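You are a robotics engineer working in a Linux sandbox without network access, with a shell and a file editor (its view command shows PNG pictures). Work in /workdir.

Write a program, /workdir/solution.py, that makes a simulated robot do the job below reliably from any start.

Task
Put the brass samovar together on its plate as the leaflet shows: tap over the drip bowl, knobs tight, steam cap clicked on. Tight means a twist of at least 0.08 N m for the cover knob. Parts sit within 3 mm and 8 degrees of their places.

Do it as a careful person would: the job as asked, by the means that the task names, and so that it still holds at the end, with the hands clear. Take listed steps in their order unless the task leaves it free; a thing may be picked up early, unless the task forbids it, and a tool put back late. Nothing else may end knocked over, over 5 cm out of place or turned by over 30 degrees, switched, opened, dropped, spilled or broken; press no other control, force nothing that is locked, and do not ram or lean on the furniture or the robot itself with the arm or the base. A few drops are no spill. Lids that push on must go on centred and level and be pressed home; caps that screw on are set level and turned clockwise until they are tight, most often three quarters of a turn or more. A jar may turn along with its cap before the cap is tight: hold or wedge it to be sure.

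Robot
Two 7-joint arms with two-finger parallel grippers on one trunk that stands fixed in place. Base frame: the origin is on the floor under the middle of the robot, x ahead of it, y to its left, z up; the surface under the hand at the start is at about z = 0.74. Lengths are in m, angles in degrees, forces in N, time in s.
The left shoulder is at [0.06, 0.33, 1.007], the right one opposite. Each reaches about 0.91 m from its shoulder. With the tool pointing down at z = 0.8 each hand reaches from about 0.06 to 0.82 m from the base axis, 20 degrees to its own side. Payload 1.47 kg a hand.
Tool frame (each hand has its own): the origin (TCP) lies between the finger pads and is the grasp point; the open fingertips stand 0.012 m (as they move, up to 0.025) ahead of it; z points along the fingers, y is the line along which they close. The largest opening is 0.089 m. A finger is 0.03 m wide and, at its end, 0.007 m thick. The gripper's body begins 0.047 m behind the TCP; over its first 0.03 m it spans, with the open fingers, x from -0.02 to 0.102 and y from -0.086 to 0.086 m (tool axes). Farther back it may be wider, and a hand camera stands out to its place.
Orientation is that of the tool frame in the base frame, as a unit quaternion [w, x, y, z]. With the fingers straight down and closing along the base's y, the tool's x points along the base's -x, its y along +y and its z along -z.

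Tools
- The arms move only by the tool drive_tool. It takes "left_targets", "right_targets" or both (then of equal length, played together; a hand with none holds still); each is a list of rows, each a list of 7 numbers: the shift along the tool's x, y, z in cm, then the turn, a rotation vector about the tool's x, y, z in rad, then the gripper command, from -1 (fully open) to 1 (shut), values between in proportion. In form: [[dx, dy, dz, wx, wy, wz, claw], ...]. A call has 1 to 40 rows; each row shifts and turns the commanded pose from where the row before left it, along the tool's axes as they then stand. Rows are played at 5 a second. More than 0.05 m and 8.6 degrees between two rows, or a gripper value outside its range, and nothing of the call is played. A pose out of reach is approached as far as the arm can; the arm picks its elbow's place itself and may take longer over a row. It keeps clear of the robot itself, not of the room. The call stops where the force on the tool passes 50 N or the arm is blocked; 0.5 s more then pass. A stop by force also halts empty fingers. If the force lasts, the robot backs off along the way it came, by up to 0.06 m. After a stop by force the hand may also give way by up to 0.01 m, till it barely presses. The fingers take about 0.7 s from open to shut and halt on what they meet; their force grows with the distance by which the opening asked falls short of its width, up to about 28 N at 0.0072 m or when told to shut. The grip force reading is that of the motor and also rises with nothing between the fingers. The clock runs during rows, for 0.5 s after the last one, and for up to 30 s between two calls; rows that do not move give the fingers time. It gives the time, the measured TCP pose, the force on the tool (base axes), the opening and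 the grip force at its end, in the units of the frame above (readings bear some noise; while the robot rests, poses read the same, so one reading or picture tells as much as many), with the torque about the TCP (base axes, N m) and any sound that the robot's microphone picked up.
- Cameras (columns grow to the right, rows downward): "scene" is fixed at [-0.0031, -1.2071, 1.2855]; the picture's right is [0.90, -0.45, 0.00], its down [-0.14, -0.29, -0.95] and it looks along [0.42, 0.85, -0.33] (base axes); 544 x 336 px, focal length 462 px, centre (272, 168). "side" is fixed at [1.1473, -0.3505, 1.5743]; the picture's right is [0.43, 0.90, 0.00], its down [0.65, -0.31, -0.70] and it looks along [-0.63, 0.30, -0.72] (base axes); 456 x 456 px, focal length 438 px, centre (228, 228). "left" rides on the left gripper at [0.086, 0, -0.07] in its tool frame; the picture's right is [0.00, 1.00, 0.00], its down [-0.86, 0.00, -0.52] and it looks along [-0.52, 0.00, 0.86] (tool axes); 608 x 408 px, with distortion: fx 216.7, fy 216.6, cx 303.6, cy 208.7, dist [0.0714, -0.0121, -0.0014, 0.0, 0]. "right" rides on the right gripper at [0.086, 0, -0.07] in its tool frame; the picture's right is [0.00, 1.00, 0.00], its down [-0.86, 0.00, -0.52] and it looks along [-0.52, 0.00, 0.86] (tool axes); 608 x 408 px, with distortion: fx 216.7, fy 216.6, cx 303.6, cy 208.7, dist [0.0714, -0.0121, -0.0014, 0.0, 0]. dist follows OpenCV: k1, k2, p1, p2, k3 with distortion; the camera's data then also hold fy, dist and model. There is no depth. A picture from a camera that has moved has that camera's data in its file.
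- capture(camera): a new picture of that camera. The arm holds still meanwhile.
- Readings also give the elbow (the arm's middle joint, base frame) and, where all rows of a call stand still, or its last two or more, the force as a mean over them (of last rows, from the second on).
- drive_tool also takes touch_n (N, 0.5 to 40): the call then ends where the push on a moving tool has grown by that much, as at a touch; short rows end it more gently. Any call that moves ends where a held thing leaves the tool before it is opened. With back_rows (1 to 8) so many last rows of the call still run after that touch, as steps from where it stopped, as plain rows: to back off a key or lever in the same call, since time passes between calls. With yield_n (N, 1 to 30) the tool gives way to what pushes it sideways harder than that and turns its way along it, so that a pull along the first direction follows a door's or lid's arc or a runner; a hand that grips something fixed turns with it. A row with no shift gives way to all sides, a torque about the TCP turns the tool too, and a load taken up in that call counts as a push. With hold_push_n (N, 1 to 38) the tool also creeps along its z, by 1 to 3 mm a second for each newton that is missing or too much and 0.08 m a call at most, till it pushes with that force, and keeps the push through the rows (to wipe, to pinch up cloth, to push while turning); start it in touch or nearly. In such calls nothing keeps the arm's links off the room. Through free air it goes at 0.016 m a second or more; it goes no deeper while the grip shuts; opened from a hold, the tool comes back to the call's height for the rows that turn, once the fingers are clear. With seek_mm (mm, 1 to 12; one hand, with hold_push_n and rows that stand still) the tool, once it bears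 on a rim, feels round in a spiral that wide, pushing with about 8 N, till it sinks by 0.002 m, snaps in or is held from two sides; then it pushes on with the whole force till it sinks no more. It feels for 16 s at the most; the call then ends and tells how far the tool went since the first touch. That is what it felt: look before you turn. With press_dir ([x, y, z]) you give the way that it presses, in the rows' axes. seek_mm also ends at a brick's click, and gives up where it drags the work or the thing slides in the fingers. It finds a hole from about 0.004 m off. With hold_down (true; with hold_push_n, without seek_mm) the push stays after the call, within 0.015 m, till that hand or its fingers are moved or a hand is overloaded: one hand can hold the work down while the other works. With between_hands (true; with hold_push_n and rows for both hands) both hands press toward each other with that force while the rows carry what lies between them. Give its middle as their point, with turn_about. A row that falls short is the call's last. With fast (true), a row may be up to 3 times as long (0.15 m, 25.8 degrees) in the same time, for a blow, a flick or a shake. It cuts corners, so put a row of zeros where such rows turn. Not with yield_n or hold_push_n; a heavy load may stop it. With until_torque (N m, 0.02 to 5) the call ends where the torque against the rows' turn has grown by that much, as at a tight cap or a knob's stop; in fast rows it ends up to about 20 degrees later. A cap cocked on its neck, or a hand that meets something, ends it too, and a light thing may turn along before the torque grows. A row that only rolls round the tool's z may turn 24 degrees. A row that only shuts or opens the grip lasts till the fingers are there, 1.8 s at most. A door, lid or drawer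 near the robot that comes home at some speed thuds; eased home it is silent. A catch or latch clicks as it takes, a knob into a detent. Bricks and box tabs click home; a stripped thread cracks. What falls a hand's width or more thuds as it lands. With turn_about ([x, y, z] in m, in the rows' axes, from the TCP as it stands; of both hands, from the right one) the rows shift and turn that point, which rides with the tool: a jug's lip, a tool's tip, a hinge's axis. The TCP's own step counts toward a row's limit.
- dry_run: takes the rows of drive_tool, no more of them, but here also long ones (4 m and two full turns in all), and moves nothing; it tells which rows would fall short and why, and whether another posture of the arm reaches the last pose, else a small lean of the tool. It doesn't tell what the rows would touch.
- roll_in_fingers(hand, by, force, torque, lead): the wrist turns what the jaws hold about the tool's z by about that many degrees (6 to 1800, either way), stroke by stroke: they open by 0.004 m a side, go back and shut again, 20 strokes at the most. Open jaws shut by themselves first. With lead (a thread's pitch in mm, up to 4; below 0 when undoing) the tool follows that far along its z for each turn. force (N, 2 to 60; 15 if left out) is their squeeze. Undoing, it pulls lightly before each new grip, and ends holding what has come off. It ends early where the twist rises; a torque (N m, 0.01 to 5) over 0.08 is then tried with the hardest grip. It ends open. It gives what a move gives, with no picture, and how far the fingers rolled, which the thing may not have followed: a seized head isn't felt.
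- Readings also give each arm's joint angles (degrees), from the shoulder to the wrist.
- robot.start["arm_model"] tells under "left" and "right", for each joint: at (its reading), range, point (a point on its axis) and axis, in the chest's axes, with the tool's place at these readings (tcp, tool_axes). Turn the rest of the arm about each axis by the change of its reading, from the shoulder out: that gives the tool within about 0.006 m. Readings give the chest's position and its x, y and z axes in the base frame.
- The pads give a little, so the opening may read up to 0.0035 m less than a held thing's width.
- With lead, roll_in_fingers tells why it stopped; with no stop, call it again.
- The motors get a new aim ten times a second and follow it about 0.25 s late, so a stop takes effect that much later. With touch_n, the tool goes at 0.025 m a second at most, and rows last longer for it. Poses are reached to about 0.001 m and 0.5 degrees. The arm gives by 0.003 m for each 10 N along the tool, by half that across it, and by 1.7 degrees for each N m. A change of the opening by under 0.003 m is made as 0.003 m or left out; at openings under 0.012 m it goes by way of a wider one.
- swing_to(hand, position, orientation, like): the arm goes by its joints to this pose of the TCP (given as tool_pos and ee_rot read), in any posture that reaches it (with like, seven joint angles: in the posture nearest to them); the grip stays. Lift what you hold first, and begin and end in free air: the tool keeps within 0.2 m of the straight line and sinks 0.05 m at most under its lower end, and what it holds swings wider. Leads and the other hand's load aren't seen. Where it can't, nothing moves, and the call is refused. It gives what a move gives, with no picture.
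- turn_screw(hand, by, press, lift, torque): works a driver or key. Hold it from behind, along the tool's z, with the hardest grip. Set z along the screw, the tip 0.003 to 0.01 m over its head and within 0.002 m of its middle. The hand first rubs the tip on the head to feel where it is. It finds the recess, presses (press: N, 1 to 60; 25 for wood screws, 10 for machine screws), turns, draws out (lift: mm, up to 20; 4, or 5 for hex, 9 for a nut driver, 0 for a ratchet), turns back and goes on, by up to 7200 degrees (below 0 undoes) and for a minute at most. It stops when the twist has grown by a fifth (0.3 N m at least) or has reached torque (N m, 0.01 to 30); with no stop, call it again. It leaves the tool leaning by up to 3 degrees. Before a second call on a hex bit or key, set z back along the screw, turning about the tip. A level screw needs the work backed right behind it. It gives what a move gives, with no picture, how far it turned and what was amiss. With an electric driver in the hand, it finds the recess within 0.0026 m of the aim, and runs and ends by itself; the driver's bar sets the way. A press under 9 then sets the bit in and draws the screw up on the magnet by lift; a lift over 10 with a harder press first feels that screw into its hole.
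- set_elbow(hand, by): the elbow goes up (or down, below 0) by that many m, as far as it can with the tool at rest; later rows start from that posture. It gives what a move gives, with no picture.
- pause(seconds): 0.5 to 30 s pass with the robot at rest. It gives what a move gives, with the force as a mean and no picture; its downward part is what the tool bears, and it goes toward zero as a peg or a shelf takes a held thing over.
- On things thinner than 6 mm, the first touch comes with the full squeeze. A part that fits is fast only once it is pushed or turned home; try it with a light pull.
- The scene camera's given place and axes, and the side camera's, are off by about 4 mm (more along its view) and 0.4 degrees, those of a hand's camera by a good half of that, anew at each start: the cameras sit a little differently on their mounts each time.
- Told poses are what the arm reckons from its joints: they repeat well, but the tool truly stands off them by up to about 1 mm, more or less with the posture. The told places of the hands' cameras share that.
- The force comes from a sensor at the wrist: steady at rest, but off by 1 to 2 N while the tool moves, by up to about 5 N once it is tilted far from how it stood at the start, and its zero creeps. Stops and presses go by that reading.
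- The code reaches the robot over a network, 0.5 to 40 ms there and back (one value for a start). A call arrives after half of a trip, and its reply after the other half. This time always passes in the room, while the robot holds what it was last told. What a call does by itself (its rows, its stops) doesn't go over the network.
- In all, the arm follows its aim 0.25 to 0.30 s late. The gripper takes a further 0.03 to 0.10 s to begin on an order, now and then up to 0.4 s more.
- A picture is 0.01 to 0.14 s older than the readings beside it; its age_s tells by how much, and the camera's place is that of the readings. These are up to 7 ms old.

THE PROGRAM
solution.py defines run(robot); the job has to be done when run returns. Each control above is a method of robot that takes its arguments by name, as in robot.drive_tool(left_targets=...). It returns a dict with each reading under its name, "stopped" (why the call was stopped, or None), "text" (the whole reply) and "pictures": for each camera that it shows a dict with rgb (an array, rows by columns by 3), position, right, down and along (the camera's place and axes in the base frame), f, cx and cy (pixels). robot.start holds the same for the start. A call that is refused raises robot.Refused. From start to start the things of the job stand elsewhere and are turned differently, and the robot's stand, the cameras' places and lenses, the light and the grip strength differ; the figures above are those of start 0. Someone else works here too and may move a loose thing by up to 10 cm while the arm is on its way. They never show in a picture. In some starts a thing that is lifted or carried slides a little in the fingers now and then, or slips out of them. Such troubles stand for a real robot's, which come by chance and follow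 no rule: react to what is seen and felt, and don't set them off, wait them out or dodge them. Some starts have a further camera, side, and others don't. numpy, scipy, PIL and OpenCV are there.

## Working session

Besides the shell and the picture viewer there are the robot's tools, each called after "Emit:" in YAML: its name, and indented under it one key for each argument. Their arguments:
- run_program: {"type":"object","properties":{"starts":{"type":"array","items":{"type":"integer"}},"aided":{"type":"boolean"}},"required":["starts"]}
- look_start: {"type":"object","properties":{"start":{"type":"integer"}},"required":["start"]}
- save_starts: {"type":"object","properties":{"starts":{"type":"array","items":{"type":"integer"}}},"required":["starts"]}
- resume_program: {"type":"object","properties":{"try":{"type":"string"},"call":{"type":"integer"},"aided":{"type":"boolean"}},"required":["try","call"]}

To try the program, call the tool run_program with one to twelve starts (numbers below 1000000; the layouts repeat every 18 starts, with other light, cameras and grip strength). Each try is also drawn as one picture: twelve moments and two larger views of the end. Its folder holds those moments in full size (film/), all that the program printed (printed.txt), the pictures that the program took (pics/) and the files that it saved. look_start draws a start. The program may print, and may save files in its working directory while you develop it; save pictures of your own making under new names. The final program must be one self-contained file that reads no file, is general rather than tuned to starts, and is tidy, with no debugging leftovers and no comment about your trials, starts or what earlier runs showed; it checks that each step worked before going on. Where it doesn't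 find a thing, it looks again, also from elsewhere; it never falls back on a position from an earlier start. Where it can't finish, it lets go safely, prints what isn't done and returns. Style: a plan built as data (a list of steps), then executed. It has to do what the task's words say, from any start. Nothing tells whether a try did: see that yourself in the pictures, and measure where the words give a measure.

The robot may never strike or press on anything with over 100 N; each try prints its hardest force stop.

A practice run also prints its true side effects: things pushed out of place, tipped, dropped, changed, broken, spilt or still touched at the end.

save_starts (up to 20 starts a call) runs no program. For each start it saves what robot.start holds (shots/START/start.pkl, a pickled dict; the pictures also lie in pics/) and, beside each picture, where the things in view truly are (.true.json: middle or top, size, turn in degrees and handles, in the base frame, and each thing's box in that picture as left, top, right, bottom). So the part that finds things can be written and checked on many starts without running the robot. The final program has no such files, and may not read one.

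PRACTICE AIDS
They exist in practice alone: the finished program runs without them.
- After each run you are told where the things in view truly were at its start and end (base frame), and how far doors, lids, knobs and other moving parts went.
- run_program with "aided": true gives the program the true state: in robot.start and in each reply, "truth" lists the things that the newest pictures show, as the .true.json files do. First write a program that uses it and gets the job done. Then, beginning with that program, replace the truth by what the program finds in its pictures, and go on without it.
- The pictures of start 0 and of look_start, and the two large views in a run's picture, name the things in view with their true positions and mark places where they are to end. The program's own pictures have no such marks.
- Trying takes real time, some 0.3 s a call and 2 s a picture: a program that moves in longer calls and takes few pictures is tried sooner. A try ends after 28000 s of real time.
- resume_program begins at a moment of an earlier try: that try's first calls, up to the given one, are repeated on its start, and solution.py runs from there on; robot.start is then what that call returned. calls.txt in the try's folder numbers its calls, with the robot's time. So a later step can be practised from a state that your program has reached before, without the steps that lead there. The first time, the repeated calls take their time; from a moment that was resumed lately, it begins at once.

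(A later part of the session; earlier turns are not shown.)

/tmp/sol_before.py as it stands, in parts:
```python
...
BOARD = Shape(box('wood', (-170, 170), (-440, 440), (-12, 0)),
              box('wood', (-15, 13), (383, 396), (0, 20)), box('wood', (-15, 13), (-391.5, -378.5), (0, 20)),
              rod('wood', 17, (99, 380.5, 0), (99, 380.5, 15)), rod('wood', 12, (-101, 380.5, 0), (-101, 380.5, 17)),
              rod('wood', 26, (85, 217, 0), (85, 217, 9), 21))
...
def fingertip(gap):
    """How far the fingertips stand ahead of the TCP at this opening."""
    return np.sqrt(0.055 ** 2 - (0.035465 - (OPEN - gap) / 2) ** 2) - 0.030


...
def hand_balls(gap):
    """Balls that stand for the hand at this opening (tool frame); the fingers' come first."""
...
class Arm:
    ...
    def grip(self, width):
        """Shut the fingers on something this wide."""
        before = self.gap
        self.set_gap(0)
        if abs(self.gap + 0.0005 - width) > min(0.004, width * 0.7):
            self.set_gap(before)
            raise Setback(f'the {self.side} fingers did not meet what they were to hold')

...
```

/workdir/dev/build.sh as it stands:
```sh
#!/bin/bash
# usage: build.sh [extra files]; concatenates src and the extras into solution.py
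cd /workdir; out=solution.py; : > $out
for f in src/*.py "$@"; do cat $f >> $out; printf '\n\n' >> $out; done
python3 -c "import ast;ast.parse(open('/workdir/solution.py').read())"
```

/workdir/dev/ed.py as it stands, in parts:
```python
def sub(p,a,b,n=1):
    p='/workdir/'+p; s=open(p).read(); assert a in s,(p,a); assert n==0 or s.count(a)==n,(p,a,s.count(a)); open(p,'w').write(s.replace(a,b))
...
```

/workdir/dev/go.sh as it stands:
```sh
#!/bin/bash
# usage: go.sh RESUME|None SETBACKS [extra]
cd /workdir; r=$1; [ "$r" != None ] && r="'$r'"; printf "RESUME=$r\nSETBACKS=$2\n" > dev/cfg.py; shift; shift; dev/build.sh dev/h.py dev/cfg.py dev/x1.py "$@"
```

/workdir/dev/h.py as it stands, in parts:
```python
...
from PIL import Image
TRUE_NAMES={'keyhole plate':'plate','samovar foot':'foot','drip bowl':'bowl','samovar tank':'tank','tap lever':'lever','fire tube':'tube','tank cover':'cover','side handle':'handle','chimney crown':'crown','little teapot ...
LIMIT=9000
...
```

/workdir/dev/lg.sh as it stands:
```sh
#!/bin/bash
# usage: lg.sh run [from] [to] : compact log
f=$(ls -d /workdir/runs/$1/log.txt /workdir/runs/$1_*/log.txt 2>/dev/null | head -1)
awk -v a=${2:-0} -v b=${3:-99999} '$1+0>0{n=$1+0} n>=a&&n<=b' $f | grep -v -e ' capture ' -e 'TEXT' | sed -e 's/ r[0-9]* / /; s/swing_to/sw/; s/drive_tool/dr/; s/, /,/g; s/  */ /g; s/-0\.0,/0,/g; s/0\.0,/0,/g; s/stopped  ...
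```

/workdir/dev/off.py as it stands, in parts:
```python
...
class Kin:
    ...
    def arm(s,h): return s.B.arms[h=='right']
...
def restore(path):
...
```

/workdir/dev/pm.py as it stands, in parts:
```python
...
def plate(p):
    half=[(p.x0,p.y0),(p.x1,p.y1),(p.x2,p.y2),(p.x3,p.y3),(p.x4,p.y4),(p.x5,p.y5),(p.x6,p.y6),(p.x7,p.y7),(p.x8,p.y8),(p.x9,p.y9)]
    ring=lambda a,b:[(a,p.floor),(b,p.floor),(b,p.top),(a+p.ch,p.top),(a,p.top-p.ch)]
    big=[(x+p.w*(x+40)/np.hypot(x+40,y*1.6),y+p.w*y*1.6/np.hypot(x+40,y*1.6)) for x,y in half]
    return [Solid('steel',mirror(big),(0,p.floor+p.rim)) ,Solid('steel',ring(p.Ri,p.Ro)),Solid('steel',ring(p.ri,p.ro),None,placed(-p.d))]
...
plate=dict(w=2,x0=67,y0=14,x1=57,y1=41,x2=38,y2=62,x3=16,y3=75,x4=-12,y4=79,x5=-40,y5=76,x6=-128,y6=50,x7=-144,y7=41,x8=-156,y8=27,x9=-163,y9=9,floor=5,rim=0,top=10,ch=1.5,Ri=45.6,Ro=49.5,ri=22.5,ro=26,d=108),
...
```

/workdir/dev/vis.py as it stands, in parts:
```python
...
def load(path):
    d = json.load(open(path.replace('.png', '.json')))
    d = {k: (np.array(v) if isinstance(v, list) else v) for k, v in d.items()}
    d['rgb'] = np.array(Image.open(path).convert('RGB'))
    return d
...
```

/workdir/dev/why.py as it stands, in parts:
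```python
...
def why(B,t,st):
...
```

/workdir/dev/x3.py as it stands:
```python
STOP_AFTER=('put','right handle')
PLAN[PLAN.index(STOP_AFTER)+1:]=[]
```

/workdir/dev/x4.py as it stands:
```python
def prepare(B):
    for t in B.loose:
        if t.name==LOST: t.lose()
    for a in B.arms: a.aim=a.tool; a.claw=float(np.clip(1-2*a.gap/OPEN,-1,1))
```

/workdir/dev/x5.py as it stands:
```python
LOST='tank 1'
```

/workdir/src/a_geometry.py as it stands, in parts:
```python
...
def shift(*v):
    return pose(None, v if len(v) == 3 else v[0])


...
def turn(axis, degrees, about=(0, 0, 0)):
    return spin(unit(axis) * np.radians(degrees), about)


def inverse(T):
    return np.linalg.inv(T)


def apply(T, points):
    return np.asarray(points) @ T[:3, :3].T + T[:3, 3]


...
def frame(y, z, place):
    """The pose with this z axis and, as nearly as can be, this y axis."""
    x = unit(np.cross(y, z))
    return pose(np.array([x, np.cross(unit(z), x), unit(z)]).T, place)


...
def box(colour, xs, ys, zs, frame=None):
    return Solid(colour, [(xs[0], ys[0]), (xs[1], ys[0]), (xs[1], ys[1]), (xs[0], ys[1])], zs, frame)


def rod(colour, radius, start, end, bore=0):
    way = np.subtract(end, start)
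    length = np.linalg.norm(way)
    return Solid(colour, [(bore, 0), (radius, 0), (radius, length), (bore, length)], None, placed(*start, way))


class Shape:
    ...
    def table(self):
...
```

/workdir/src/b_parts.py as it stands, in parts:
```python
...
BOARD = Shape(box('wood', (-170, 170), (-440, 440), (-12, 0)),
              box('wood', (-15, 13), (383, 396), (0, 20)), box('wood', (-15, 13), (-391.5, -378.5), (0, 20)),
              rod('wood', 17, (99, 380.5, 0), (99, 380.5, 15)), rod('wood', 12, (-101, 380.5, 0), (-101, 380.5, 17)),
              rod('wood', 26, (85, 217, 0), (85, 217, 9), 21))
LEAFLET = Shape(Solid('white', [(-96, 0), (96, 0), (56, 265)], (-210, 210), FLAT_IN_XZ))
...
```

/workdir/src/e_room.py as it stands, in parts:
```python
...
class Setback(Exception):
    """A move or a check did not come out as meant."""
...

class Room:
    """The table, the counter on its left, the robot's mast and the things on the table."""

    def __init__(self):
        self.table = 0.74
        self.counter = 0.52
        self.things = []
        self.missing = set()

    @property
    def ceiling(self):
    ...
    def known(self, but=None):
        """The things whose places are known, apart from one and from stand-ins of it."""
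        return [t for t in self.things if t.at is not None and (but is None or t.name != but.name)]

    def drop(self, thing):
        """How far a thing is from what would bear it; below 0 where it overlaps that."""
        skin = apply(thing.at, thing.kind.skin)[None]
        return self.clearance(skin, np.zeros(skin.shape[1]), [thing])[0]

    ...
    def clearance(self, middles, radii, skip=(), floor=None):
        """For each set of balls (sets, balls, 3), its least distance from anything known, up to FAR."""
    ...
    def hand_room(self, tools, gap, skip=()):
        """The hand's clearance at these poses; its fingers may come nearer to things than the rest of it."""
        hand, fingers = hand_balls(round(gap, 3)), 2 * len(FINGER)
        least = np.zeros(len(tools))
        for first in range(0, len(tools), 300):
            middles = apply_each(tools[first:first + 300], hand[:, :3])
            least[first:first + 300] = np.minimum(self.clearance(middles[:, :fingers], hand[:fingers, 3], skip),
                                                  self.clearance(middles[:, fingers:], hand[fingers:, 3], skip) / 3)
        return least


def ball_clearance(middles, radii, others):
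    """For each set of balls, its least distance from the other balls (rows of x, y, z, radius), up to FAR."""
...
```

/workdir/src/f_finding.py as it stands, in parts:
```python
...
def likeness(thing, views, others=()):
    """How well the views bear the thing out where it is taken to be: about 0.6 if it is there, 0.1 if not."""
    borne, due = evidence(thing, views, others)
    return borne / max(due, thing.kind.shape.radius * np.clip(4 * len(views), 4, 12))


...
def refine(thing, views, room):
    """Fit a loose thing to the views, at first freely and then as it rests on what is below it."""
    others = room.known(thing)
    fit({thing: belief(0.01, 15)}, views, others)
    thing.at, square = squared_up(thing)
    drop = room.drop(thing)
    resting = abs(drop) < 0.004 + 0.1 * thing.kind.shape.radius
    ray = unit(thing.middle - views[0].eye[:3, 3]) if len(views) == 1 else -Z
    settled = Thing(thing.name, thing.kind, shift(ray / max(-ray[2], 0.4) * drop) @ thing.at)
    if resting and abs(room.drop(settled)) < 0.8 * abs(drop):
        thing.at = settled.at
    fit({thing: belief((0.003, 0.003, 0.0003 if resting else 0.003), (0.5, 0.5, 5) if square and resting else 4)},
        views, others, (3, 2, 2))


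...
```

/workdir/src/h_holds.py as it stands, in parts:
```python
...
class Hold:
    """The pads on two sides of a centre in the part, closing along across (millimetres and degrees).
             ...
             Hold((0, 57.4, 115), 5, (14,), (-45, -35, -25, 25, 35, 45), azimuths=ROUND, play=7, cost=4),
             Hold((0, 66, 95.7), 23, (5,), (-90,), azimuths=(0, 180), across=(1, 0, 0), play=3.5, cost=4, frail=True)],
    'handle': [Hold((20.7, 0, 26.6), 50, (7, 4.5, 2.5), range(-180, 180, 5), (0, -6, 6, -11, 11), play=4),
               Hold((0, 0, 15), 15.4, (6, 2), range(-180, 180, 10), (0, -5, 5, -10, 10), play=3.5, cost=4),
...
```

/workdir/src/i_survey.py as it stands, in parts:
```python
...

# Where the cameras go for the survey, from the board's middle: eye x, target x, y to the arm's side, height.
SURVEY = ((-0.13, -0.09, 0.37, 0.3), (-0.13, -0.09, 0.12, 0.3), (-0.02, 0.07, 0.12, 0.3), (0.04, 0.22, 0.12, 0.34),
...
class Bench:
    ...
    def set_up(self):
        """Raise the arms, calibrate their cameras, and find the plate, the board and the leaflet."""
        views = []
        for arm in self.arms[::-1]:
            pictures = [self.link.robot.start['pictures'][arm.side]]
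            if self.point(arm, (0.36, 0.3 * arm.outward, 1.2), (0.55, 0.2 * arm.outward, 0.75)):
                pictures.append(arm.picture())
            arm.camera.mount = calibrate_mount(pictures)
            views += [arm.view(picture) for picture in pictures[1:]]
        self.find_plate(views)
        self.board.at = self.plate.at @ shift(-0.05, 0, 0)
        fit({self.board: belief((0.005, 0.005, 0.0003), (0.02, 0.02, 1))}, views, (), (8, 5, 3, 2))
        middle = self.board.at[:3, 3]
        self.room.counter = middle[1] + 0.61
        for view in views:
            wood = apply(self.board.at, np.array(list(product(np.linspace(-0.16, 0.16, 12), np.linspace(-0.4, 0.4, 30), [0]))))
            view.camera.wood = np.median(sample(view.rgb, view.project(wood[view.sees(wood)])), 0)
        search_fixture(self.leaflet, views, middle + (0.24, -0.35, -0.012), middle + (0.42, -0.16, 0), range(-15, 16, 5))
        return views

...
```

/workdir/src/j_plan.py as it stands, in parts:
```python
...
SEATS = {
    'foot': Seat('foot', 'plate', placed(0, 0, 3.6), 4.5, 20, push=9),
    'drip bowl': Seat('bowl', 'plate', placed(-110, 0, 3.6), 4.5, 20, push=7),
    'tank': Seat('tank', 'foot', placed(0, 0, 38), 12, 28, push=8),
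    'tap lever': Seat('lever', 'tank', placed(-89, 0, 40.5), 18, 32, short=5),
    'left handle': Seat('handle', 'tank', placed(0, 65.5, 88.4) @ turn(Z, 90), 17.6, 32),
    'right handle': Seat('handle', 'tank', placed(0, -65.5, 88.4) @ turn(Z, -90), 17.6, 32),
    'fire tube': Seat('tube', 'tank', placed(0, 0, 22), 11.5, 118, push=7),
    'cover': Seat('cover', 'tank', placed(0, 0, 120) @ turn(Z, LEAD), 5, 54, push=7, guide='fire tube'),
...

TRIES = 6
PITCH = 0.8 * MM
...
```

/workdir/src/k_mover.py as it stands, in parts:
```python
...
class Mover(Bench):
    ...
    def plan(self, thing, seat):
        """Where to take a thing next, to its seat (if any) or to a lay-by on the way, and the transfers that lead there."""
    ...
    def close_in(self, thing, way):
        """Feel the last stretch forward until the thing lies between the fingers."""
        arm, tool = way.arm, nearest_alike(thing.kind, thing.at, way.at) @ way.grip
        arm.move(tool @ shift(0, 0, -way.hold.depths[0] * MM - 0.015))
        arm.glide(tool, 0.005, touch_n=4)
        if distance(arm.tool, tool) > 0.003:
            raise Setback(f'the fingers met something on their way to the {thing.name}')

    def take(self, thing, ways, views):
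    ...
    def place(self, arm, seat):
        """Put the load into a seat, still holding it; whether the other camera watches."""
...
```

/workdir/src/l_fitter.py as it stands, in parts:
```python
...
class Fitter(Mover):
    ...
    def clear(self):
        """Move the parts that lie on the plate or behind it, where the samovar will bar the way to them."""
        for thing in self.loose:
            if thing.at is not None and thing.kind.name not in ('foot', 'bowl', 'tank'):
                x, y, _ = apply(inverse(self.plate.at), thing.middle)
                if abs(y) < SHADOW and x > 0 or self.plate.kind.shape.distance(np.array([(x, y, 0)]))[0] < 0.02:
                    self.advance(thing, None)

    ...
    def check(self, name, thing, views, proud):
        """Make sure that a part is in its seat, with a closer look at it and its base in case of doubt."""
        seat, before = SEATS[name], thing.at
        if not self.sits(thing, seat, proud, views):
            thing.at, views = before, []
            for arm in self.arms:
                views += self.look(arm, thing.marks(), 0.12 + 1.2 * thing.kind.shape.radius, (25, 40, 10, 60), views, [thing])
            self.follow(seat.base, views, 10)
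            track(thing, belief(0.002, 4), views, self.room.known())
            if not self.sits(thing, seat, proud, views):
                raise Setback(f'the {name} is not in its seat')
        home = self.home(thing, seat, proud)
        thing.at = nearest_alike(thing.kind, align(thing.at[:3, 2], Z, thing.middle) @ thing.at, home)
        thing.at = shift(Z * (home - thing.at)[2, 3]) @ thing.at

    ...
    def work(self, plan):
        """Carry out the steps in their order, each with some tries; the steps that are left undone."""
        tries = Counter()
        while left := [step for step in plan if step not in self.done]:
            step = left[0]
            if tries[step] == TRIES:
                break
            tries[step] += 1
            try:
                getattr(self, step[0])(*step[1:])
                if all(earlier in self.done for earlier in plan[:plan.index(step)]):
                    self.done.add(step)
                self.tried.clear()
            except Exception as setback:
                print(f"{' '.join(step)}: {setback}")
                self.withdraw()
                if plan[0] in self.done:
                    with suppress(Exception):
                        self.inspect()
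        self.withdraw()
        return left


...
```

View /workdir/v/a.png

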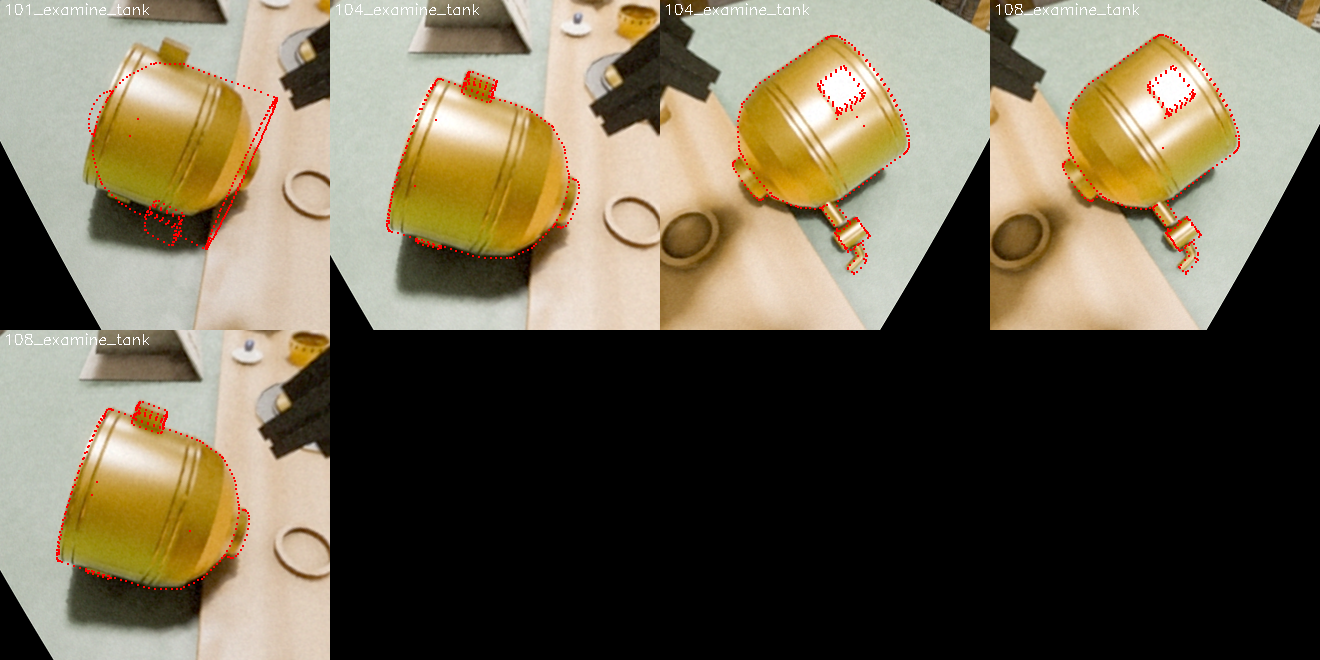

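```bash
cd /workdir/dev; W=190 ./lg.sh 037_start56 98 146 | cut -c1-190 | grep -v sight; grep -h 'plan tank' ../runs/03[047]*/log.txt | cut -c1-90
```

```text
 # examine tank 1 [1. 0.86] true-mine [ 0.3 1.2 -0.2] tilt 43/44.0 yaw 108.0/94.1
 # plan tank 1 LAY-BY [-0.15 0.16 0.01] tilt 44 6 left 11.5
99 t188.3 dr left 1x[0,0,0,0,0,0.0] c0.33 [0.7956,0.2473,0.9509] F [-0.9,0.5,0.9] M [-0.01,-0.09,0.05] gap 0.0297 0.0 
100 t191.1 sw left [0.7839,0.1387,0.9099] [19,39,0,86,-69,29,71] F [0.1,1.0,0.5] M [-0.1,0.04,-0.08] gap 0.0297 0.1 
 # near tank 1 left (0,66,95.7) lean 50 in part 90
102 t192.7 dr left 3x[0,0.02,3.02,0,0,0.0] c0.33 [0.8062,0.1463,0.8904] F [-0.2,0.9,0.2] M [-0.09,-0.03,-0.09] gap 0.0297 0.1 
103 t194.1 dr left 4x[0,0,2.0,0,0,0.0] c0.33 {'touch_n': 4} [0.8208,0.1501,0.8771] F [0,1.2,0.0] M [-0.12,-0.02,-0.1] gap 0.0297 0.1 
104 t195.1 dr left 1x[0,0,0,0,0,0.0] c1.00 [0.8209,0.1503,0.8774] F [0.4,1.2,0.3] M [-0.07,-0.02,-0.11] gap 0.0228 27.7 
105 t197.5 dr left 5x[2.88,-1.08,-2.56,0,0,0.0] c1.00 [0.8203,0.1506,0.9173] F [0.2,1.0,-4.9] M [-0.2,0.15,-0.08] gap 0.0228 28.2 
106 t199.7 sw left [0.5037,0.073,0.9604] [48,29,1,86,-40,97,113] F [1.3,0.2,-5.1] M [-0.14,0.09,0.13] gap 0.0228 28.2 
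107 t200.7 sw left [0.5067,0.0723,0.9203] [47,32,1,88,-39,93,115] F [1.1,0.7,-5.1] M [-0.17,0.08,0.12] gap 0.0228 27.7 
109 t202.5 dr left 1x[-0.01,0.01,-0.02,0.01,0.02,0.0] c1.00 [0.5062,0.0714,0.9206] F [0.9,0.6,-4.8] M [-0.2,0.05,0.1] gap 0.0228 28.0 
110 t203.5 pause right {'seconds': 0.5} [0.2802,-0.36,1.1399] F [0.1,0,0.0] M [0.01,0.01,-0.01] gap 0.0861 0.1 
111 t205.5 dr left 7x[-2.04,0.76,1.76,0,0,0.0] c1.00 {'touch_n': 3} [0.5067,0.0721,0.8924] F [1.0,0.7,-4.8] M [-0.2,0.07,0.11] gap 0.0228 27.7 
 # lower True [ 0.7 -0.5 2.6]
112 t207.3 dr left 1x[0,0,0,0,0,0.0] c0.33 [0.5067,0.072,0.8915] F [0.8,0.5,-0.4] M [0.02,0.06,0.1] gap 0.03 0.0 
113 t208.8 dr left 4x[0,0,-5.0,0,0,0.0] c0.33 [0.4974,0.0337,0.9226] F [1.2,0.8,-0.1] M [-0.03,0.1,0.12] gap 0.03 0.0 
114 t211.6 sw left [0.4759,0.0229,0.9656] [43,23,7,89,-30,90,32] F [0.8,0.4,-0.5] M [0,0.08,0.06] gap 0.03 0.0 
116 t214.2 sw left [0.5435,0.1732,0.983] [5,13,4,99,22,78,62] F [-1.0,0.2,1.0] M [0.03,-0.17,0.06] gap 0.03 0.0 
 # examine tank 1 [1. 0.69] true-mine [1. 0.2 0.2] tilt 43/44.1 yaw 167.0/153.7
 # plan tank 1 seat 126 left 2.7
118 t219.1 dr left 1x[0,0,0,0,0,0.0] c0.57 [0.5435,0.173,0.9829] F [-1.0,0.2,1.0] M [0.03,-0.17,0.06] gap 0.0188 0.0 
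119 t220.5 sw left [0.6001,0.1312,0.8884] [5,42,6,73,23,87,59] F [-0.7,0.4,0.9] M [0.01,-0.14,0.07] gap 0.0188 0.1 
 # near tank 1 left (0,57.4,125) lean 34 in part 10
121 t221.8 dr left 1x[-0.04,0.03,0.69,0,0,0.0] c0.57 [0.5967,0.1288,0.8826] F [-0.6,0,0.8] M [0.06,-0.13,0.04] gap 0.0188 0.0 
122 t224.2 dr left 9x[0,0,4.3,0,0,0.0] c0.57 {'touch_n': 4} [0.5794,0.1113,0.8469] F [-0.5,0.2,1.2] M [0.05,-0.12,0.05] gap 0.0188 0.0 
123 t225.4 dr left 1x[0,0,0,0,0,0.0] c1.00 [0.5798,0.1118,0.8475] F [-0.7,0.5,2.7] M [0.09,0.02,0.02] gap 0.005 26.4 
124 t226.9 dr left 5x[-2.21,-0.39,-3.31,0,0,0.0] c1.00 [0.5799,0.1121,0.8869] F [-1.2,0.3,-3.8] M [0.01,-0.5,0.07] gap 0.0043 26.4 
125 t230.6 sw left [0.62,-0.0256,0.9709] [24,39,9,62,4,76,-75] F [0.2,0.4,-4.0] M [0.05,0.21,0.0] gap 0.004 26.7 
126 t232.3 sw left [0.6231,-0.0555,0.9436] [26,44,9,58,3,74,-73] F [-0.7,0.4,-4.1] M [0.05,0.13,0.02] gap 0.004 26.1 
127 t243.1 sw right [0.4354,-0.392,0.9077] [17,-6,-6,138,-42,66,37] F [-0.8,-0.5,-0.1] M [0.05,-0.1,0.05] gap 0.0861 0.0 
128 t244.8 sw right [0.5146,-0.0149,0.8919] [53,26,5,118,-87,75,25] F [-0.9,-1.3,-1.4] M [-0.05,-0.24,0.24] gap 0.0861 0.0 
129 t245.6 sw right [0.5492,-0.0315,0.878] [50,28,3,117,-91,71,26] F [-0.8,-1.2,-1.5] M [-0.05,-0.24,0.22] gap 0.0861 0.0 
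132 t249.4 dr left 1x[0.13,-0.12,0.01,0,-0.09,-0.04] c1.00 [0.6237,-0.0572,0.9432] F [-0.3,0.3,-4.0] M [0.02,0.19,0.01] gap 0.004 26.4 
135 t252.4 dr left 1x[0,-0.07,0.02,0,0,-0.0] c1.00 [0.6248,-0.0569,0.9435] F [-0.3,0.1,-4.1] M [0.05,0.19,0.01] gap 0.004 26.7 
136 t253.4 pause right {'seconds': 0.5} [0.5493,-0.0319,0.8779] F [-0.6,-1.5,-1.4] M [-0.05,-0.23,0.24] gap 0.0861 0.0 
137 t255.8 dr left 14x[-0.26,-0.02,3.28,0,0,0.0] c1.00 {'touch_n': 3} [0.6243,-0.0567,0.9243] F [-0.5,0.2,-3.9] M [0.06,0.16,0.0] gap 0.004 26.3 STOP9 
138 t257.4 dr left 5x[-0.01,0,0.15,0,0,0.0] c1.00 [0.6247,-0.0569,0.9224] F [-0.1,0.4,-4.0] M [0.01,0.22,0.01] gap 0.004 26.3 
139 t259.0 dr left 5x[-0.01,0,0.15,0,0,0.0] c1.00 [0.6246,-0.0573,0.9209] F [-0.3,0.2,-4.2] M [0.07,0.2,0.02] gap 0.004 26.2 
140 t260.6 dr left 5x[-0.01,0,0.15,0,0,0.0] c1.00 [0.6247,-0.0574,0.9192] F [0.1,0.7,-4.2] M [0.03,0.26,0.02] gap 0.004 26.0 
141 t262.1 dr left 5x[-0.01,0,0.15,0,0,0.0] c1.00 [0.6244,-0.0574,0.9175] F [-0.1,0.6,-3.8] M [0.11,0.21,0.03] gap 0.004 26.3 
142 t263.9 dr left 5x[-0.01,0,0.15,0,0,0.0] c1.00 [0.6245,-0.0571,0.9163] F [-0.5,0.4,-4.4] M [0,0.17,0.01] gap 0.004 26.2 
143 t265.5 dr left 5x[-0.01,0,0.15,0,0,0.0] c1.00 [0.6246,-0.0577,0.9156] F [-0.4,0.7,-2.7] M [0.06,0.17,0.03] gap 0.004 26.4 
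144 t266.3 dr left 1x[0,0,-0.03,0,0,0.0] c1.00 [0.6246,-0.0577,0.9156] F [-0.5,0.8,-2.4] M [0.05,0.15,0.03] gap 0.004 26.2 
 # lower True [ 0.3 -0.6 0.8]
145 t268.1 dr left 1x[0,0,0,0,0,0.0] c0.57 [0.6245,-0.0574,0.9147] F [-0.5,0.4,0.6] M [-0.06,-0.09,0.01] gap 0.0188 0.0 
146 t269.4 dr left 4x[0,0,-5.0,0,0,0.0] c0.57 [0.6254,-0.0534,0.9639] F [-0.2,0.2,0.2] M [-0.03,-0.03,0.0] gap 0.0188 0.1 
   # plan tank 1 seat 640 left 2.3
   # plan tank 1 seat 514 left 2.1
   # plan tank 1 seat 612 left 2.1
   # plan tank 1 seat 252 left 2.1
   # plan tank 1 seat 307 left 1.9
   # plan tank 1 seat 181 left 2.7
   # plan tank 1 seat 583 left 1.9
   # plan tank 1 seat 231 left 2.3
   # plan tank 1 seat 355 left 2.5
   # plan tank 1 seat 129 left 2.9
   # plan tank 1 LAY-BY [-0.08  0.21  0.  ] tilt 0 67 left 7.0
   # plan tank 1 seat 480 right 2.5
   # plan tank 1 seat 303 left 2.0
   # plan tank 1 LAY-BY [-0.15  0.16  0.01] tilt 44 6 left 11.5
   # plan tank 1 seat 126 left 2.7
```

```bash
cd /workdir; sed -n 184,292p src/a_geometry.py | tail -75; cd dev; python - <<'E'
from off import *
import json
print('cell',BOARD.cell, BOARD.table.shape if hasattr(BOARD.table,'shape') else None)
for n in range(18):
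    fs=glob.glob(f'../shots/{n}/pics/*scene*.true.json')
    if not fs: print(n,'none'); continue
    d=json.load(open(fs[0])); d=d if isinstance(d,list) else d['things']
    b=[t for t in d if 'board' in t['name']][0]; R=turn(Z,b['yaw']+90)
    print(n,[(t['name'].split()[-1],*(apply(inverse(R),np.subtract(t['centre'],b['centre']))[:2]*1000).round().astype(int).tolist(),t['tilt']) for t in d if t['name'] in('tap lever','fire tube','side handle','samovar tank')])
E
```

```text
    way = np.subtract(end, start)
    length = np.linalg.norm(way)
    return Solid(colour, [(bore, 0), (radius, 0), (radius, length), (bore, length)], None, placed(*start, way))


class Shape:
    """A union of solids with a tabulated signed distance."""

    MARGIN = 0.008

    def __init__(self, *solids):
        self.solids = solids
        corners = np.concatenate([s.corners for s in solids])
        self.low, self.high = corners.min(0), corners.max(0)
        self.middle = (self.low + self.high) / 2
        self.radius = np.linalg.norm(corners - self.middle, axis=1).max()
        self.cell = max(0.0005, np.prod(self.high - self.low + 2 * self.MARGIN) ** (1 / 3) / 105)
        self.origin = self.low - self.MARGIN

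    @cached_property
    def table(self):
        axes = [np.arange(a, b + self.MARGIN + self.cell, self.cell) for a, b in zip(self.origin, self.high)]
        table = np.full([len(a) for a in axes], np.inf, np.float32)
        for solid in self.solids:
            corners = solid.corners
            reach = 3 * self.MARGIN
            first = np.maximum((corners.min(0) - reach - self.origin) // self.cell, 0).astype(int)
            last = ((corners.max(0) + reach - self.origin) // self.cell + 2).astype(int)
            for i in range(first[0], min(last[0], len(table)), 16):
                cut = (slice(i, min(i + 16, last[0])), slice(first[1], last[1]), slice(first[2], last[2]))
                grid = np.stack(np.meshgrid(*[a[c] for a, c in zip(axes, cut)], indexing='ij'), -1)
                table[cut] = np.minimum(table[cut], solid.distance(grid))
        far = (ndimage.distance_transform_edt(table > self.cell) * self.cell).astype(np.float32)
        return np.where(table < 3 * self.MARGIN, table, far)

    def distance(self, points):
        """Signed distance of points (part frame) from the surface."""
        index = (np.asarray(points) - self.origin) / self.cell
        inside = np.clip(index, 0, np.array(self.table.shape) - 1)
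        outside = np.sqrt(np.sum((index - inside) ** 2, -1)) * self.cell
        value = ndimage.map_coordinates(self.table, np.moveaxis(inside, -1, 0), order=1)
        return np.where(outside > 0, np.sqrt(value ** 2 + outside * (outside + 2 * self.MARGIN)), value)

    def skin(self, spacing):
        """Points spread over the surface."""
        points = np.concatenate([solid.surface(spacing) for solid in self.solids])
        return points[self.distance(points) > -0.0006]

    def hides(self, points, eye):
        """Which of the points (part frame) the shape hides from eye."""
        rays = unit(eye - points)
        offset = points - self.middle
        along = -np.sum(offset * rays, 1)
        half = np.sqrt(np.maximum(along ** 2 - np.sum(offset ** 2, 1) + self.radius ** 2, 0))
        run = np.maximum(along - half, 1.5 * self.cell)
        end = np.minimum(along + half, np.linalg.norm(eye - points, axis=1))
        hidden = np.zeros(len(points), bool)
        live = np.flatnonzero(run < end)
        stride = np.arange(6) * 1.5 * self.cell
        while len(live):
            ahead = self.distance(points[live, None] + rays[live, None] * (run[live, None] + stride)[..., None])
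            hidden[live] = ahead.min(1) < -0.25 * self.cell
            run[live] += stride[-1] + np.maximum(ahead[:, -1], stride[1])
            live = live[~hidden[live] & (run[live] < end[live])]
        return hidden

    def boldness(self, points, ways, eye):
        """How clearly these edges should show from eye: fully on the silhouette, less so within it."""
        rays = unit(points - eye)
        aside = unit(np.cross(rays, ways)) * 2.5 * self.cell
        behind = points + rays * 2 * self.radius
        inner = self.hides(np.r_[behind + aside, behind - aside], eye).reshape(2, -1).all(0)
        return np.where(inner, 0.2 if self.radius < 0.02 else 0.5, 1.0)

    def edges(self, eye, spacing, which=slice(None)):
cell 0.0023648873013147357 (152, 380, 22)Traceback (most recent call last):
  File "<stdin>", line 8, in <module>
IndexError: list index out of range
```

```bash
cd /workdir/dev; python - <<'E'
from off import *
import json
for n in range(18):
    D={}
    for f in glob.glob(f'../shots/{n}/pics/*.true.json'):
        d=json.load(open(f)); d=d if isinstance(d,list) else d['things']
        for t in d: D[t['name'],tuple(t['centre'])]=t
    d=list(D.values())
    b=[t for t in d if 'keyhole' in t['name']]
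    if not b: print(n,'none'); continue
    b=b[0]; R=turn(Z,b['yaw']+90)
    print(n,round(b['centre'][0],2),*[f"{t['name'].split()[-1][:3]}{(apply(inverse(R),np.subtract(t['centre'],b['centre']))[:2]*1000+(3,0)).round().astype(int).tolist()}/{t['tilt']}".replace(' ','') for t in d if t['name'] in('tap lever','fire tube','side handle','samovar tank')])
E
```

```text
0 0.48 tan[204,205]/0 lev[89,460]/0 tub[-22,540]/90 han[32,376]/43 han[-54,-377]/43
1 0.53 tan[220,92]/0 lev[110,430]/0 tub[83,320]/0 han[-55,407]/43 han[-53,-457]/160
2 0.63 tan[233,219]/43 lev[-51,326]/0 tub[69,400]/0 han[-20,446]/64 han[37,-414]/43
3 0.48 tan[160,248]/0 lev[-96,339]/0 tub[28,543]/90 han[-106,480]/43 han[69,-415]/43
4 0.63 tan[171,223]/0 lev[68,452]/0 tub[-79,464]/0 han[0,439]/64 han[-103,-291]/43
5 0.53 tan[128,230]/0 lev[53,391]/0 tub[24,540]/90 han[104,383]/0 han[1,-221]/43
6 0.43 tan[201,237]/1 lev[46,382]/0 tub[8,472]/0 han[-45,434]/43 han[-47,-374]/43
7 0.53 tan[209,230]/0 lev[-101,463]/0 tub[61,386]/0 han[-33,422]/43 han[151,-295]/43
8 0.58 tan[150,212]/0 lev[56,406]/0 tub[49,523]/90 han[-96,428]/43 han[-105,-416]/43
9 0.58 tan[234,284]/0 lev[-45,461]/0 tub[79,352]/0 han[-18,290]/43 han[6,-439]/58
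10 0.58 tan[120,255]/0 lev[-67,477]/0 tub[-12,437]/0 han[70,406]/160 han[6,-394]/6
11 0.49 tan[207,195]/0 lev[-36,361]/0 tub[54,386]/0 han[-18,442]/58 han[-139,-381]/43
12 0.48 tan[169,221]/1 lev[-51,409]/0 tub[50,395]/0 han[7,470]/43 han[-70,-348]/43
13 0.53 tan[227,163]/43 lev[39,435]/0 tub[-44,358]/0 han[-29,442]/64 han[-48,-440]/20
14 0.48 tan[57,215]/0 lev[-41,414]/0 tub[53,361]/0 han[91,436]/64 han[91,-417]/160
15 0.57 tan[201,192]/0 lev[-53,429]/0 tub[87,330]/0 han[8,440]/64 han[-53,-479]/43
16 0.48 tan[222,188]/0 lev[-76,396]/0 tub[-83,490]/0 han[77,432]/43 han[-16,-423]/43
17 0.63 tan[228,228]/0 lev[-57,428]/0 tub[23,304]/0 han[16,521]/160 han[34,-472]/160
```

```bash
cd /workdir/dev; python - <<'E'
from ed import *
sub('src/b_parts.py',"""              box('wood', (-15, 13), (383, 396), (0, 20)), box('wood', (-15, 13), (-391.5, -378.5), (0, 20)),
              rod('wood', 17, (99, 380.5, 0), (99, 380.5, 15)), rod('wood', 12, (-101, 380.5, 0), (-101, 380.5, 17)),
""","""              *[box('wood', (-15, 13), (y, y + 5), (0, 20)) for y in (382.5, 391.5, -392, -383)],
              rod('wood', 17, (99, 380.5, 0), (99, 380.5, 18)), rod('wood', 12, (-101, 380.5, 0), (-101, 380.5, 18), 5),
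""")
sub('src/e_room.py','''class Room:
    """The table, the counter on its left, the robot's mast and the things on the table."""
''','''class Snag(Setback):
    """The fingers met something that was not foreseen."""


class Room:
    """The table, the counter on its left, the robot's mast and the things on the table.
    missing: the things that were looked for in vain; snags: balls at places where the fingers could not go on."""
''')
sub('src/e_room.py',"""        self.missing = set()
""","""        self.missing = set()
        self.snags = []
""")
sub('src/e_room.py',"""            least[first:first + 300] = np.minimum(self.clearance(middles[:, :fingers], hand[:fingers, 3], skip),
                                                  self.clearance(middles[:, fingers:], hand[fingers:, 3], skip) / 3)
""","""            least[first:first + 300] = np.minimum.reduce([
                self.clearance(middles[:, :fingers], hand[:fingers, 3], skip),
                self.clearance(middles[:, fingers:], hand[fingers:, 3], skip) / 3,
                ball_clearance(middles[:, :fingers], hand[:fingers, 3], np.reshape(self.snags, (-1, 4)))])
""")
sub('src/k_mover.py',"""            raise Setback(f'the fingers met something on their way to the {thing.name}')
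""","""            tips = [ball for ball in hand_balls(arm.gap) if ball[2] > fingertip(arm.gap) - 0.002]
            self.room.snags += [(*apply(arm.tool, ball[:3] + 0.002 * Z), ball[3]) for ball in tips]
            raise Snag(f'the fingers met something on their way to the {thing.name}')
        self.room.snags.clear()
""")
sub('src/l_fitter.py',"""                print(f"{' '.join(step)}: {setback}")
""","""                print(f"{' '.join(step)}: {setback}")
                if not isinstance(setback, Snag):
                    self.room.snags.clear()
""")
sub('src/j_plan.py','TRIES = 6','TRIES = 9')
sub('src/f_finding.py',"""    others = room.known(thing)
    edges, misfit = likeness(thing, views, others), max(abs(room.drop(thing)) - 0.003, 0)
""","""    others, drop = room.known(thing), room.drop(thing)
    edges, misfit = likeness(thing, views, others), max(drop - 0.003, -2.5 * drop - 0.006, 0)
""")
sub('src/i_survey.py',"""self.room.known())
        for thing in self.loose:
            if thing.at is None:
                self.hunt""","""self.room.known())
        # The plate shows more sharply than the board, on which it has a fixed place.
        self.board.at[:2, 3] = apply(self.plate.at, BOARD_MIDDLE)[:2]
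        for thing in self.loose:
            if thing.at is None:
                self.hunt""")
sub('src/i_survey.py',"self.board.at = self.plate.at @ shift(-0.05, 0, 0)","self.board.at = self.plate.at @ shift(BOARD_MIDDLE)")
sub('src/i_survey.py',"""# Where the cameras go for the survey""","""# The board's middle in the plate's frame.
BOARD_MIDDLE = -0.05 * X

# Where the cameras go for the survey""")
sub('src/h_holds.py',"""             Hold((0, 66, 95.7), 23, (5,), (-90,), azimuths=(0, 180), across=(1, 0, 0), play=3.5, cost=4, frail=True)],
""","""             Hold((0, 66, 95.7), 23, (5,), (-90,), azimuths=(0, 180), across=(1, 0, 0), play=3.5, cost=4, frail=True),
             Hold((0, 66, 95.7), 23, (4, 2, 0), range(-135, -44, 15), (0, -8, 8), (0, 180), across=(1, 0, 0), play=3.5, cost=4, frail=True),
             Hold((-89, 0, 50), 18.8, (8, 4), range(-150, 1, 15), (0, -7, 7), play=4, cost=4, frail=True)],
""")
E
grep -n "def shift" -A3 ../src/a_geometry.py; cat ov.py | head -20; python - <<'E'
from why import *
B=restore('038_start56/state_108.pkl'); t=B.loose[0]; why(B,t,SEATS['tank'])
import time; t0=time.time()
s,w=B.plan(t,SEATS['tank']); print(time.time()-t0,s.at.round(2),len(w),w[0].hold.centre,w[0].arm.side,w[0].cost,w[0].grip.round(3),(w[0].at@w[0].grip).round(2))
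E
```

```text
40:def shift(*v):
41-    return pose(None, v if len(v) == 3 else v[0])
42-
43-
from data import *
NAMES={'keyhole plate':'plate','samovar foot':'foot','drip bowl':'bowl','samovar tank':'tank','tap lever':'lever','fire tube':'tube','tank cover':'cover','side handle':'handle','chimney crown':'crown','little teapot':'pot','little teapot top':'lid','cover knob':'knob','steam cap':'cap','samovar parts board':'board','samovar leaflet':'leaflet'}
def overlay(t,v,n=200,margin=1.2,dots=True,others=(),c=None,r=None):
    c=t.middle if c is None else c; r=t.kind.shape.radius*margin if r is None else r
    d=unit(c-v.eye[:3,3]); u=unit(np.cross(d,-v.eye[:3,1])); w=np.cross(u,d)
    F=pose(np.array([u,w,-d]).T,c); res=r*2/n
    im=plane(v,F,n,n,res,0)
    if dots:
      for t in [t]+list(others):
        pts,_=t.kind.shape.edges(apply(inverse(t.at),v.eye[:3,3]),res*4); pts=apply(t.at,pts); pts=pts[v.sees(pts,[o for o in others if o is not t])] if len(others) else pts; q=apply(inverse(F),pts); D=np.linalg.norm(c-v.eye[:3,3])
        q=q[:,:2]*(D/(D-q[:,2]))[:,None]/res*[1,-1]+n/2
        for a,b in q.astype(int):
            if 0<=a<n-1 and 0<=b<n-1: im[b:b+1+(n>250),a:a+1+(n>250)]=(0,60,255) if t.kind.shape.solids[0].colour in('brass','copper') and t.kind.name!='handle' else (255,0,0)
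    return im
RUNS=[f'007_start{i}' for i in(0,1,2,5,12,13,14,17)]
class Fake:
    Refused=KeyError
    def __init__(s,n): s.start=pickle.load(open(f'../shots/{n%18}/start.pkl','rb'))
def unpack(D,B):
    V=[]
tank 1 tilt 73 [0.84  0.126 0.788] axis [ 0.96 -0.01  0.29] goal [ 0.679 -0.07   0.793]
 hold (0, 57.4, 125) 236 leave [-10, -9, -7, -5, -3, 0, 3, 5, 7, 9, 10] take [-10, -9, -7, -5, -3, 0, 3, 5, 7, 9, 10] both 141
    left take [] leave [-10, -9, -7, -5, -3, 0, 3, 5] both 0
    right take [] leave [-10, -9, -7, -5, -3, 0, 3, 5, 7, 9] both 0
 hold (0, 57.4, 115) 144 leave [-31, -26, -22, -19, -18, -13, -10, -7, 0, 7, 10, 13, 18, 19, 22, 26, 31] take [-31, -26, -22, -19, -18, -13, -10, -7, 0, 7, 10, 13, 18, 19, 22, 26, 31] both 82
    left take [] leave [-31, -26, -22, -19, -18, -13, -10, -7, 0, 7, 10, 13, 19] both 0
    right take [] leave [-31, -26, -22, -19, -18, -13, -10, -7, 0, 7, 10, 13, 18, 19] both 0
 hold (0, 66, 95.7) 4 leave [-63, 0] take [0] both 1
    left take [] leave [] both 0
    right take [] leave [-63] both 0
 hold (0, 66, 95.7) 156 leave [-180, -63, 0] take [-180, 0] both 48
    left take [-180] leave [0] both 0
    right take [-180] leave [-63, 0] both 0
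 hold (-89, 0, 50) 128 leave [-90, -75, -60, -45, -30, -15, 0] take [] both 0
    left take [] leave [-90, -75, -60, -45, -30, -15, 0] both 0
    right take [] leave [-90, -75, -60, -45, -30, -15, 0] both 0
10.352788925170898 [[-0.55 -0.03  0.83 -0.17]
 [ 0.73 -0.49  0.47  0.17]
 [ 0.4   0.87  0.29  0.04]
 [ 0.    0.    0.    1.  ]] 44 (0, 66, 95.7) left 15.254330197042098 [[ 0.    -1.     0.     0.   ]
 [ 0.5    0.    -0.866  0.088]
 [ 0.866  0.     0.5    0.083]
 [ 0.     0.     0.     1.   ]] [[ 0.69  0.11  0.71  0.83]
 [-0.22 -0.91  0.35  0.12]
 [ 0.69 -0.4  -0.61  0.88]
 [ 0.    0.    0.    1.  ]]
```

```bash
cd /workdir; dev/go.sh 037_start56/state_93.pkl 3 dev/x3.py dev/x4.py dev/x5.py; cat >> dev/x4.py <<'E'
    B.board.at[:2, 3] = apply(B.plate.at, BOARD_MIDDLE)[:2]*KEEP+B.board.at[:2,3]*(1-KEEP)
E
echo "KEEP=0" >> dev/x5.py;  dev/go.sh 037_start56/state_93.pkl 4 dev/x3.py dev/x4.py dev/x5.py
```

```text
(no output)
```

Emit:
resume_program:
  try: "036_start56"
  call: 178
  aided: true

```text
start 56: the program ran to its end; ended at 757 s after 199 calls; force stops 0; side effects: none; picture: runs/039_start56/film.png
truly, at the start (base frame, m): keyhole plate middle [0.633, -0.07, 0.757], turned -90.0 degrees; samovar foot middle [0.631, 0.156, 0.777], turned -101.0 degrees; drip bowl middle [0.463, 0.212, 0.769], turned 120.0 degrees; samovar tank middle [0.863, 0.149, 0.791], turned 18.0 degrees; tap lever middle [0.579, 0.256, 0.777], turned -17.0 degrees; fire tube middle [0.699, 0.33, 0.822], turned 148.0 degrees; tank cover middle [0.529, -0.255, 0.763], turned -94.0 degrees; side handle middle [0.61, 0.376, 0.75], turned 72.0 degrees; side handle middle [0.667, -0.484, 0.757], turned -90.0 degrees; chimney crown middle [0.67, -0.22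, 0.77], turned -90.0 degrees; little teapot middle [0.73, -0.355, 0.786], turned -80.0 degrees; little teapot top middle [0.76, -0.21, 0.767], turned -90.0 degrees; cover knob middle [0.548, -0.434, 0.763], turned -80.0 degrees; cover knob middle [0.566, -0.552, 0.75], turned -130.0 degrees; steam cap middle [0.642, -0.41, 0.76], turned 24.0 degrees; samovar parts board middle [0.63, -0.07, 0.756], turned -90.0 degrees
truly, at the end (base frame, m): keyhole plate middle [0.633, -0.07, 0.757], turned -90.0 degrees; samovar foot middle [0.68, -0.071, 0.781], turned 172.0 degrees; drip bowl middle [0.569, -0.07, 0.773], turned 91.0 degrees; samovar tank middle [0.652, -0.071, 0.857], turned -90.0 degrees; tap lever middle [0.591, -0.071, 0.86], turned -90.0 degrees; fire tube middle [0.699, 0.33, 0.822], turned 148.0 degrees; tank cover middle [0.529, -0.255, 0.763], turned -94.0 degrees; side handle middle [0.68, -0.15, 0.899], turned -90.0 degrees; side handle middle [0.681, 0.008, 0.899], turned 90.0 degrees; chimney crown middle [0.67, -0.22, 0.77], turned -90.0 degrees; little teapot middle [0.73, -0.355, 0.786], turned -80.0 degrees; little teapot top middle [0.76, -0.21, 0.767], turned -90.0 degrees; cover knob middle [0.548, -0.434, 0.763], turned -80.0 degrees; cover knob middle [0.566, -0.552, 0.75], turned -130.0 degrees; steam cap middle [0.642, -0.41, 0.76], turned 24.0 degrees; churn crank middle [0.38, 0.576, 1.026], turned to 0.0 degrees (shut 0.0, open 360.0)
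truly, parts that move: churn crank turns from 0 (shut) to 360 (open) degrees: 0 at the start, 0 to 0 on the way, 0 at the end
[put tank 93-158 t521 r253 c69] [put tap lever 158-200 t601 r372 c25] [put left handle 200-227 t645 r448 c8] [put right handle 227-238 t664 r474 c4] put right handle: the fingers met something on their way to the handle 2
[inspect  240-245 t677 r492 c2] [put right handle 245-290 t751 r598 c17] LEFT []
== end at call 292 clock 756.9 real 603
```

```bash
cd /workdir/dev; W=170 ./lg.sh 039_start56 | grep -e '#' -e ==
```

```text
== put tank
 # examine tank 1 [0. 0.15] true-mine [ 5.3 -38.1 11.4] tilt 73/90.6 yaw 148.0/-82.6
 # examine tank 1 [1. 0.68] true-mine [ 0.2 0.6 -0.5] tilt 73/73.3 yaw 148.0/96.7
 # examine tank 1 [1. 0.68] true-mine [ 0.1 0.5 -0.1] tilt 73/73.2 yaw 148.0/96.6
 # plan tank 1 LAY-BY [-0.17 0.17 0.04] tilt 73 44 left 15.3
 # near tank 1 left (0,66,95.7) lean 53 in part 120
 # sight tank 1 [0.66 1. ] true-mine [-0.3 -0.3 1.1] tilt 69/69.5 yaw 169.0/125.8
 # sight tank 1 [0.7 1. ] true-mine [-0.4 -0.2 1.3] tilt 73/73.2 yaw 177.0/126.6
 # lower True [0.6 0.4 1.5]
 # examine tank 1 [1. 0.68] true-mine [-0.1 -0.1 -0. ] tilt 43/43.8 yaw 150.0/136.8
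 # plan tank 1 seat 69 left 2.8
 # near tank 1 left (0,57.4,125) lean 34 in part 10
 # sight tank 1 [0.38 0.61] true-mine [0.1 1. 1.8] tilt 5/5.0 yaw -3.0/-3.0 true-mine [0.4 0.6 1.5] tilt 0/0.1 yaw 262.0/-0.1
 # sight tank 1 [0.4 0.66] true-mine [-0.2 0.2 2.2] tilt 1/0.2 yaw 0.0/-0.3 true-mine [0.2 0.5 1.8] tilt 0/0.2 yaw 262.0/-0.1
 # lower True [ 0.1 -0.3 1. ]
 # sits tank 1 [1. 0.54] true-mine [0.5 0.3 1.2] tilt 0/0.3 yaw 0.0/0.0
 # off [-0.4 0.5 1.1] 0.2 0.1
== put tap lever
 # examine lever 1 [1. 0.51] true-mine [-0.1 0.1 0. ] tilt 0/0.1 yaw 73.0/72.8
 # plan lever 1 seat 46 left 4.5
 # near lever 1 left (0,0,39) lean 0 in part 0
 # sight lever 1 [0.43 0.49] true-mine [0.1 0.1 1. ] tilt 0/0.1 yaw 0.0/-179.8 true-mine [0.4 0.3 2. ] tilt 0/0.4 yaw 0.0/0.1
 # lower True [ 0.3 -0.9 5.6]
 # sits lever 1 [0. 0.31] true-mine [ 0.4 0.1 -1.5] tilt 0/0.3 yaw 0.0/179.6
 # off [-0.3 -0.6 3. ] 0.1 -0.6
 # sits lever 1 [1. 0.39] true-mine [ 0.2 -0.4 0.1] tilt 0/1.5 yaw 0.0/179.6
 # off [0.7 1.2 1.5] 1.9 -1.3
== put left handle
 # examine handle 1 [1. 0.62] true-mine [0.9 0.1 0.3] tilt 43/42.8 yaw 0.0/-90.0
 # plan handle 1 seat 138 right 4.5
 # near handle 1 right (20.7,0,26.6) lean 8 in part 35
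 # sight handle 1 [0.57 0.55] true-mine [-0.3 -0.1 0.7] tilt 0/0.9 yaw 181.0/91.0 true-mine [ 1. -0.1 1.5] tilt 0/0.3 yaw 0.0/-0.5
 # lower True [0.4 0.6 1.4]
 # sits handle 1 [1. 0.66] true-mine [-0.3 0.2 -0.4] tilt 3/0.5 yaw 180.0/90.2
 # off [ 0.7 -0.7 1.2] 0.8 0.7
== put right handle
 # examine handle 2 [1. 0.59] true-mine [-0.4 0.7 0.5] tilt 64/63.8 yaw 162.0/71.9
 # plan handle 2 seat 6 left 8.8
 # near handle 2 left (20.7,0,26.6) lean 9 in part 55
 # SETBACK the fingers met something on their way to the handle 2
== inspect
== put right handle
 # examine handle 2 [1. 0.59] true-mine [-0.2 0.5 0.6] tilt 64/63.5 yaw 162.0/71.8
 # plan handle 2 LAY-BY [-0.11 0.28 0. ] tilt 43 165 left 8.6
 # near handle 2 left (0,0,15) lean 14 in part 50
 # sight handle 2 [0.8 1. ] true-mine [-0.8 0.1 1. ] tilt 43/43.7 yaw -30.0/-119.9
 # lower True [-0.5 0.1 1.9]
 # examine handle 2 [1. 0.65] true-mine [ 0.7 -0.1 0.4] tilt 43/40.6 yaw -30.0/-120.1
 # plan handle 2 seat 145 left 5.8
 # near handle 2 left (20.7,0,26.6) lean 1 in part 40
 # sight handle 2 [0.62 0.62] true-mine [1. 0.1 1.2] tilt 2/1.2 yaw 0.0/-90.6 true-mine [0.6 0. 1.2] tilt 0/0.2 yaw 0.0/-0.3
 # lower True [ 0.1 -0.3 0.3]
 # sits handle 2 [1. 0.7] true-mine [0.6 1. 1.5] tilt 3/0.5 yaw 0.0/-90.4
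 # off [ 1.4 0.1 -0.6] 0.3 -0.1
== end
```

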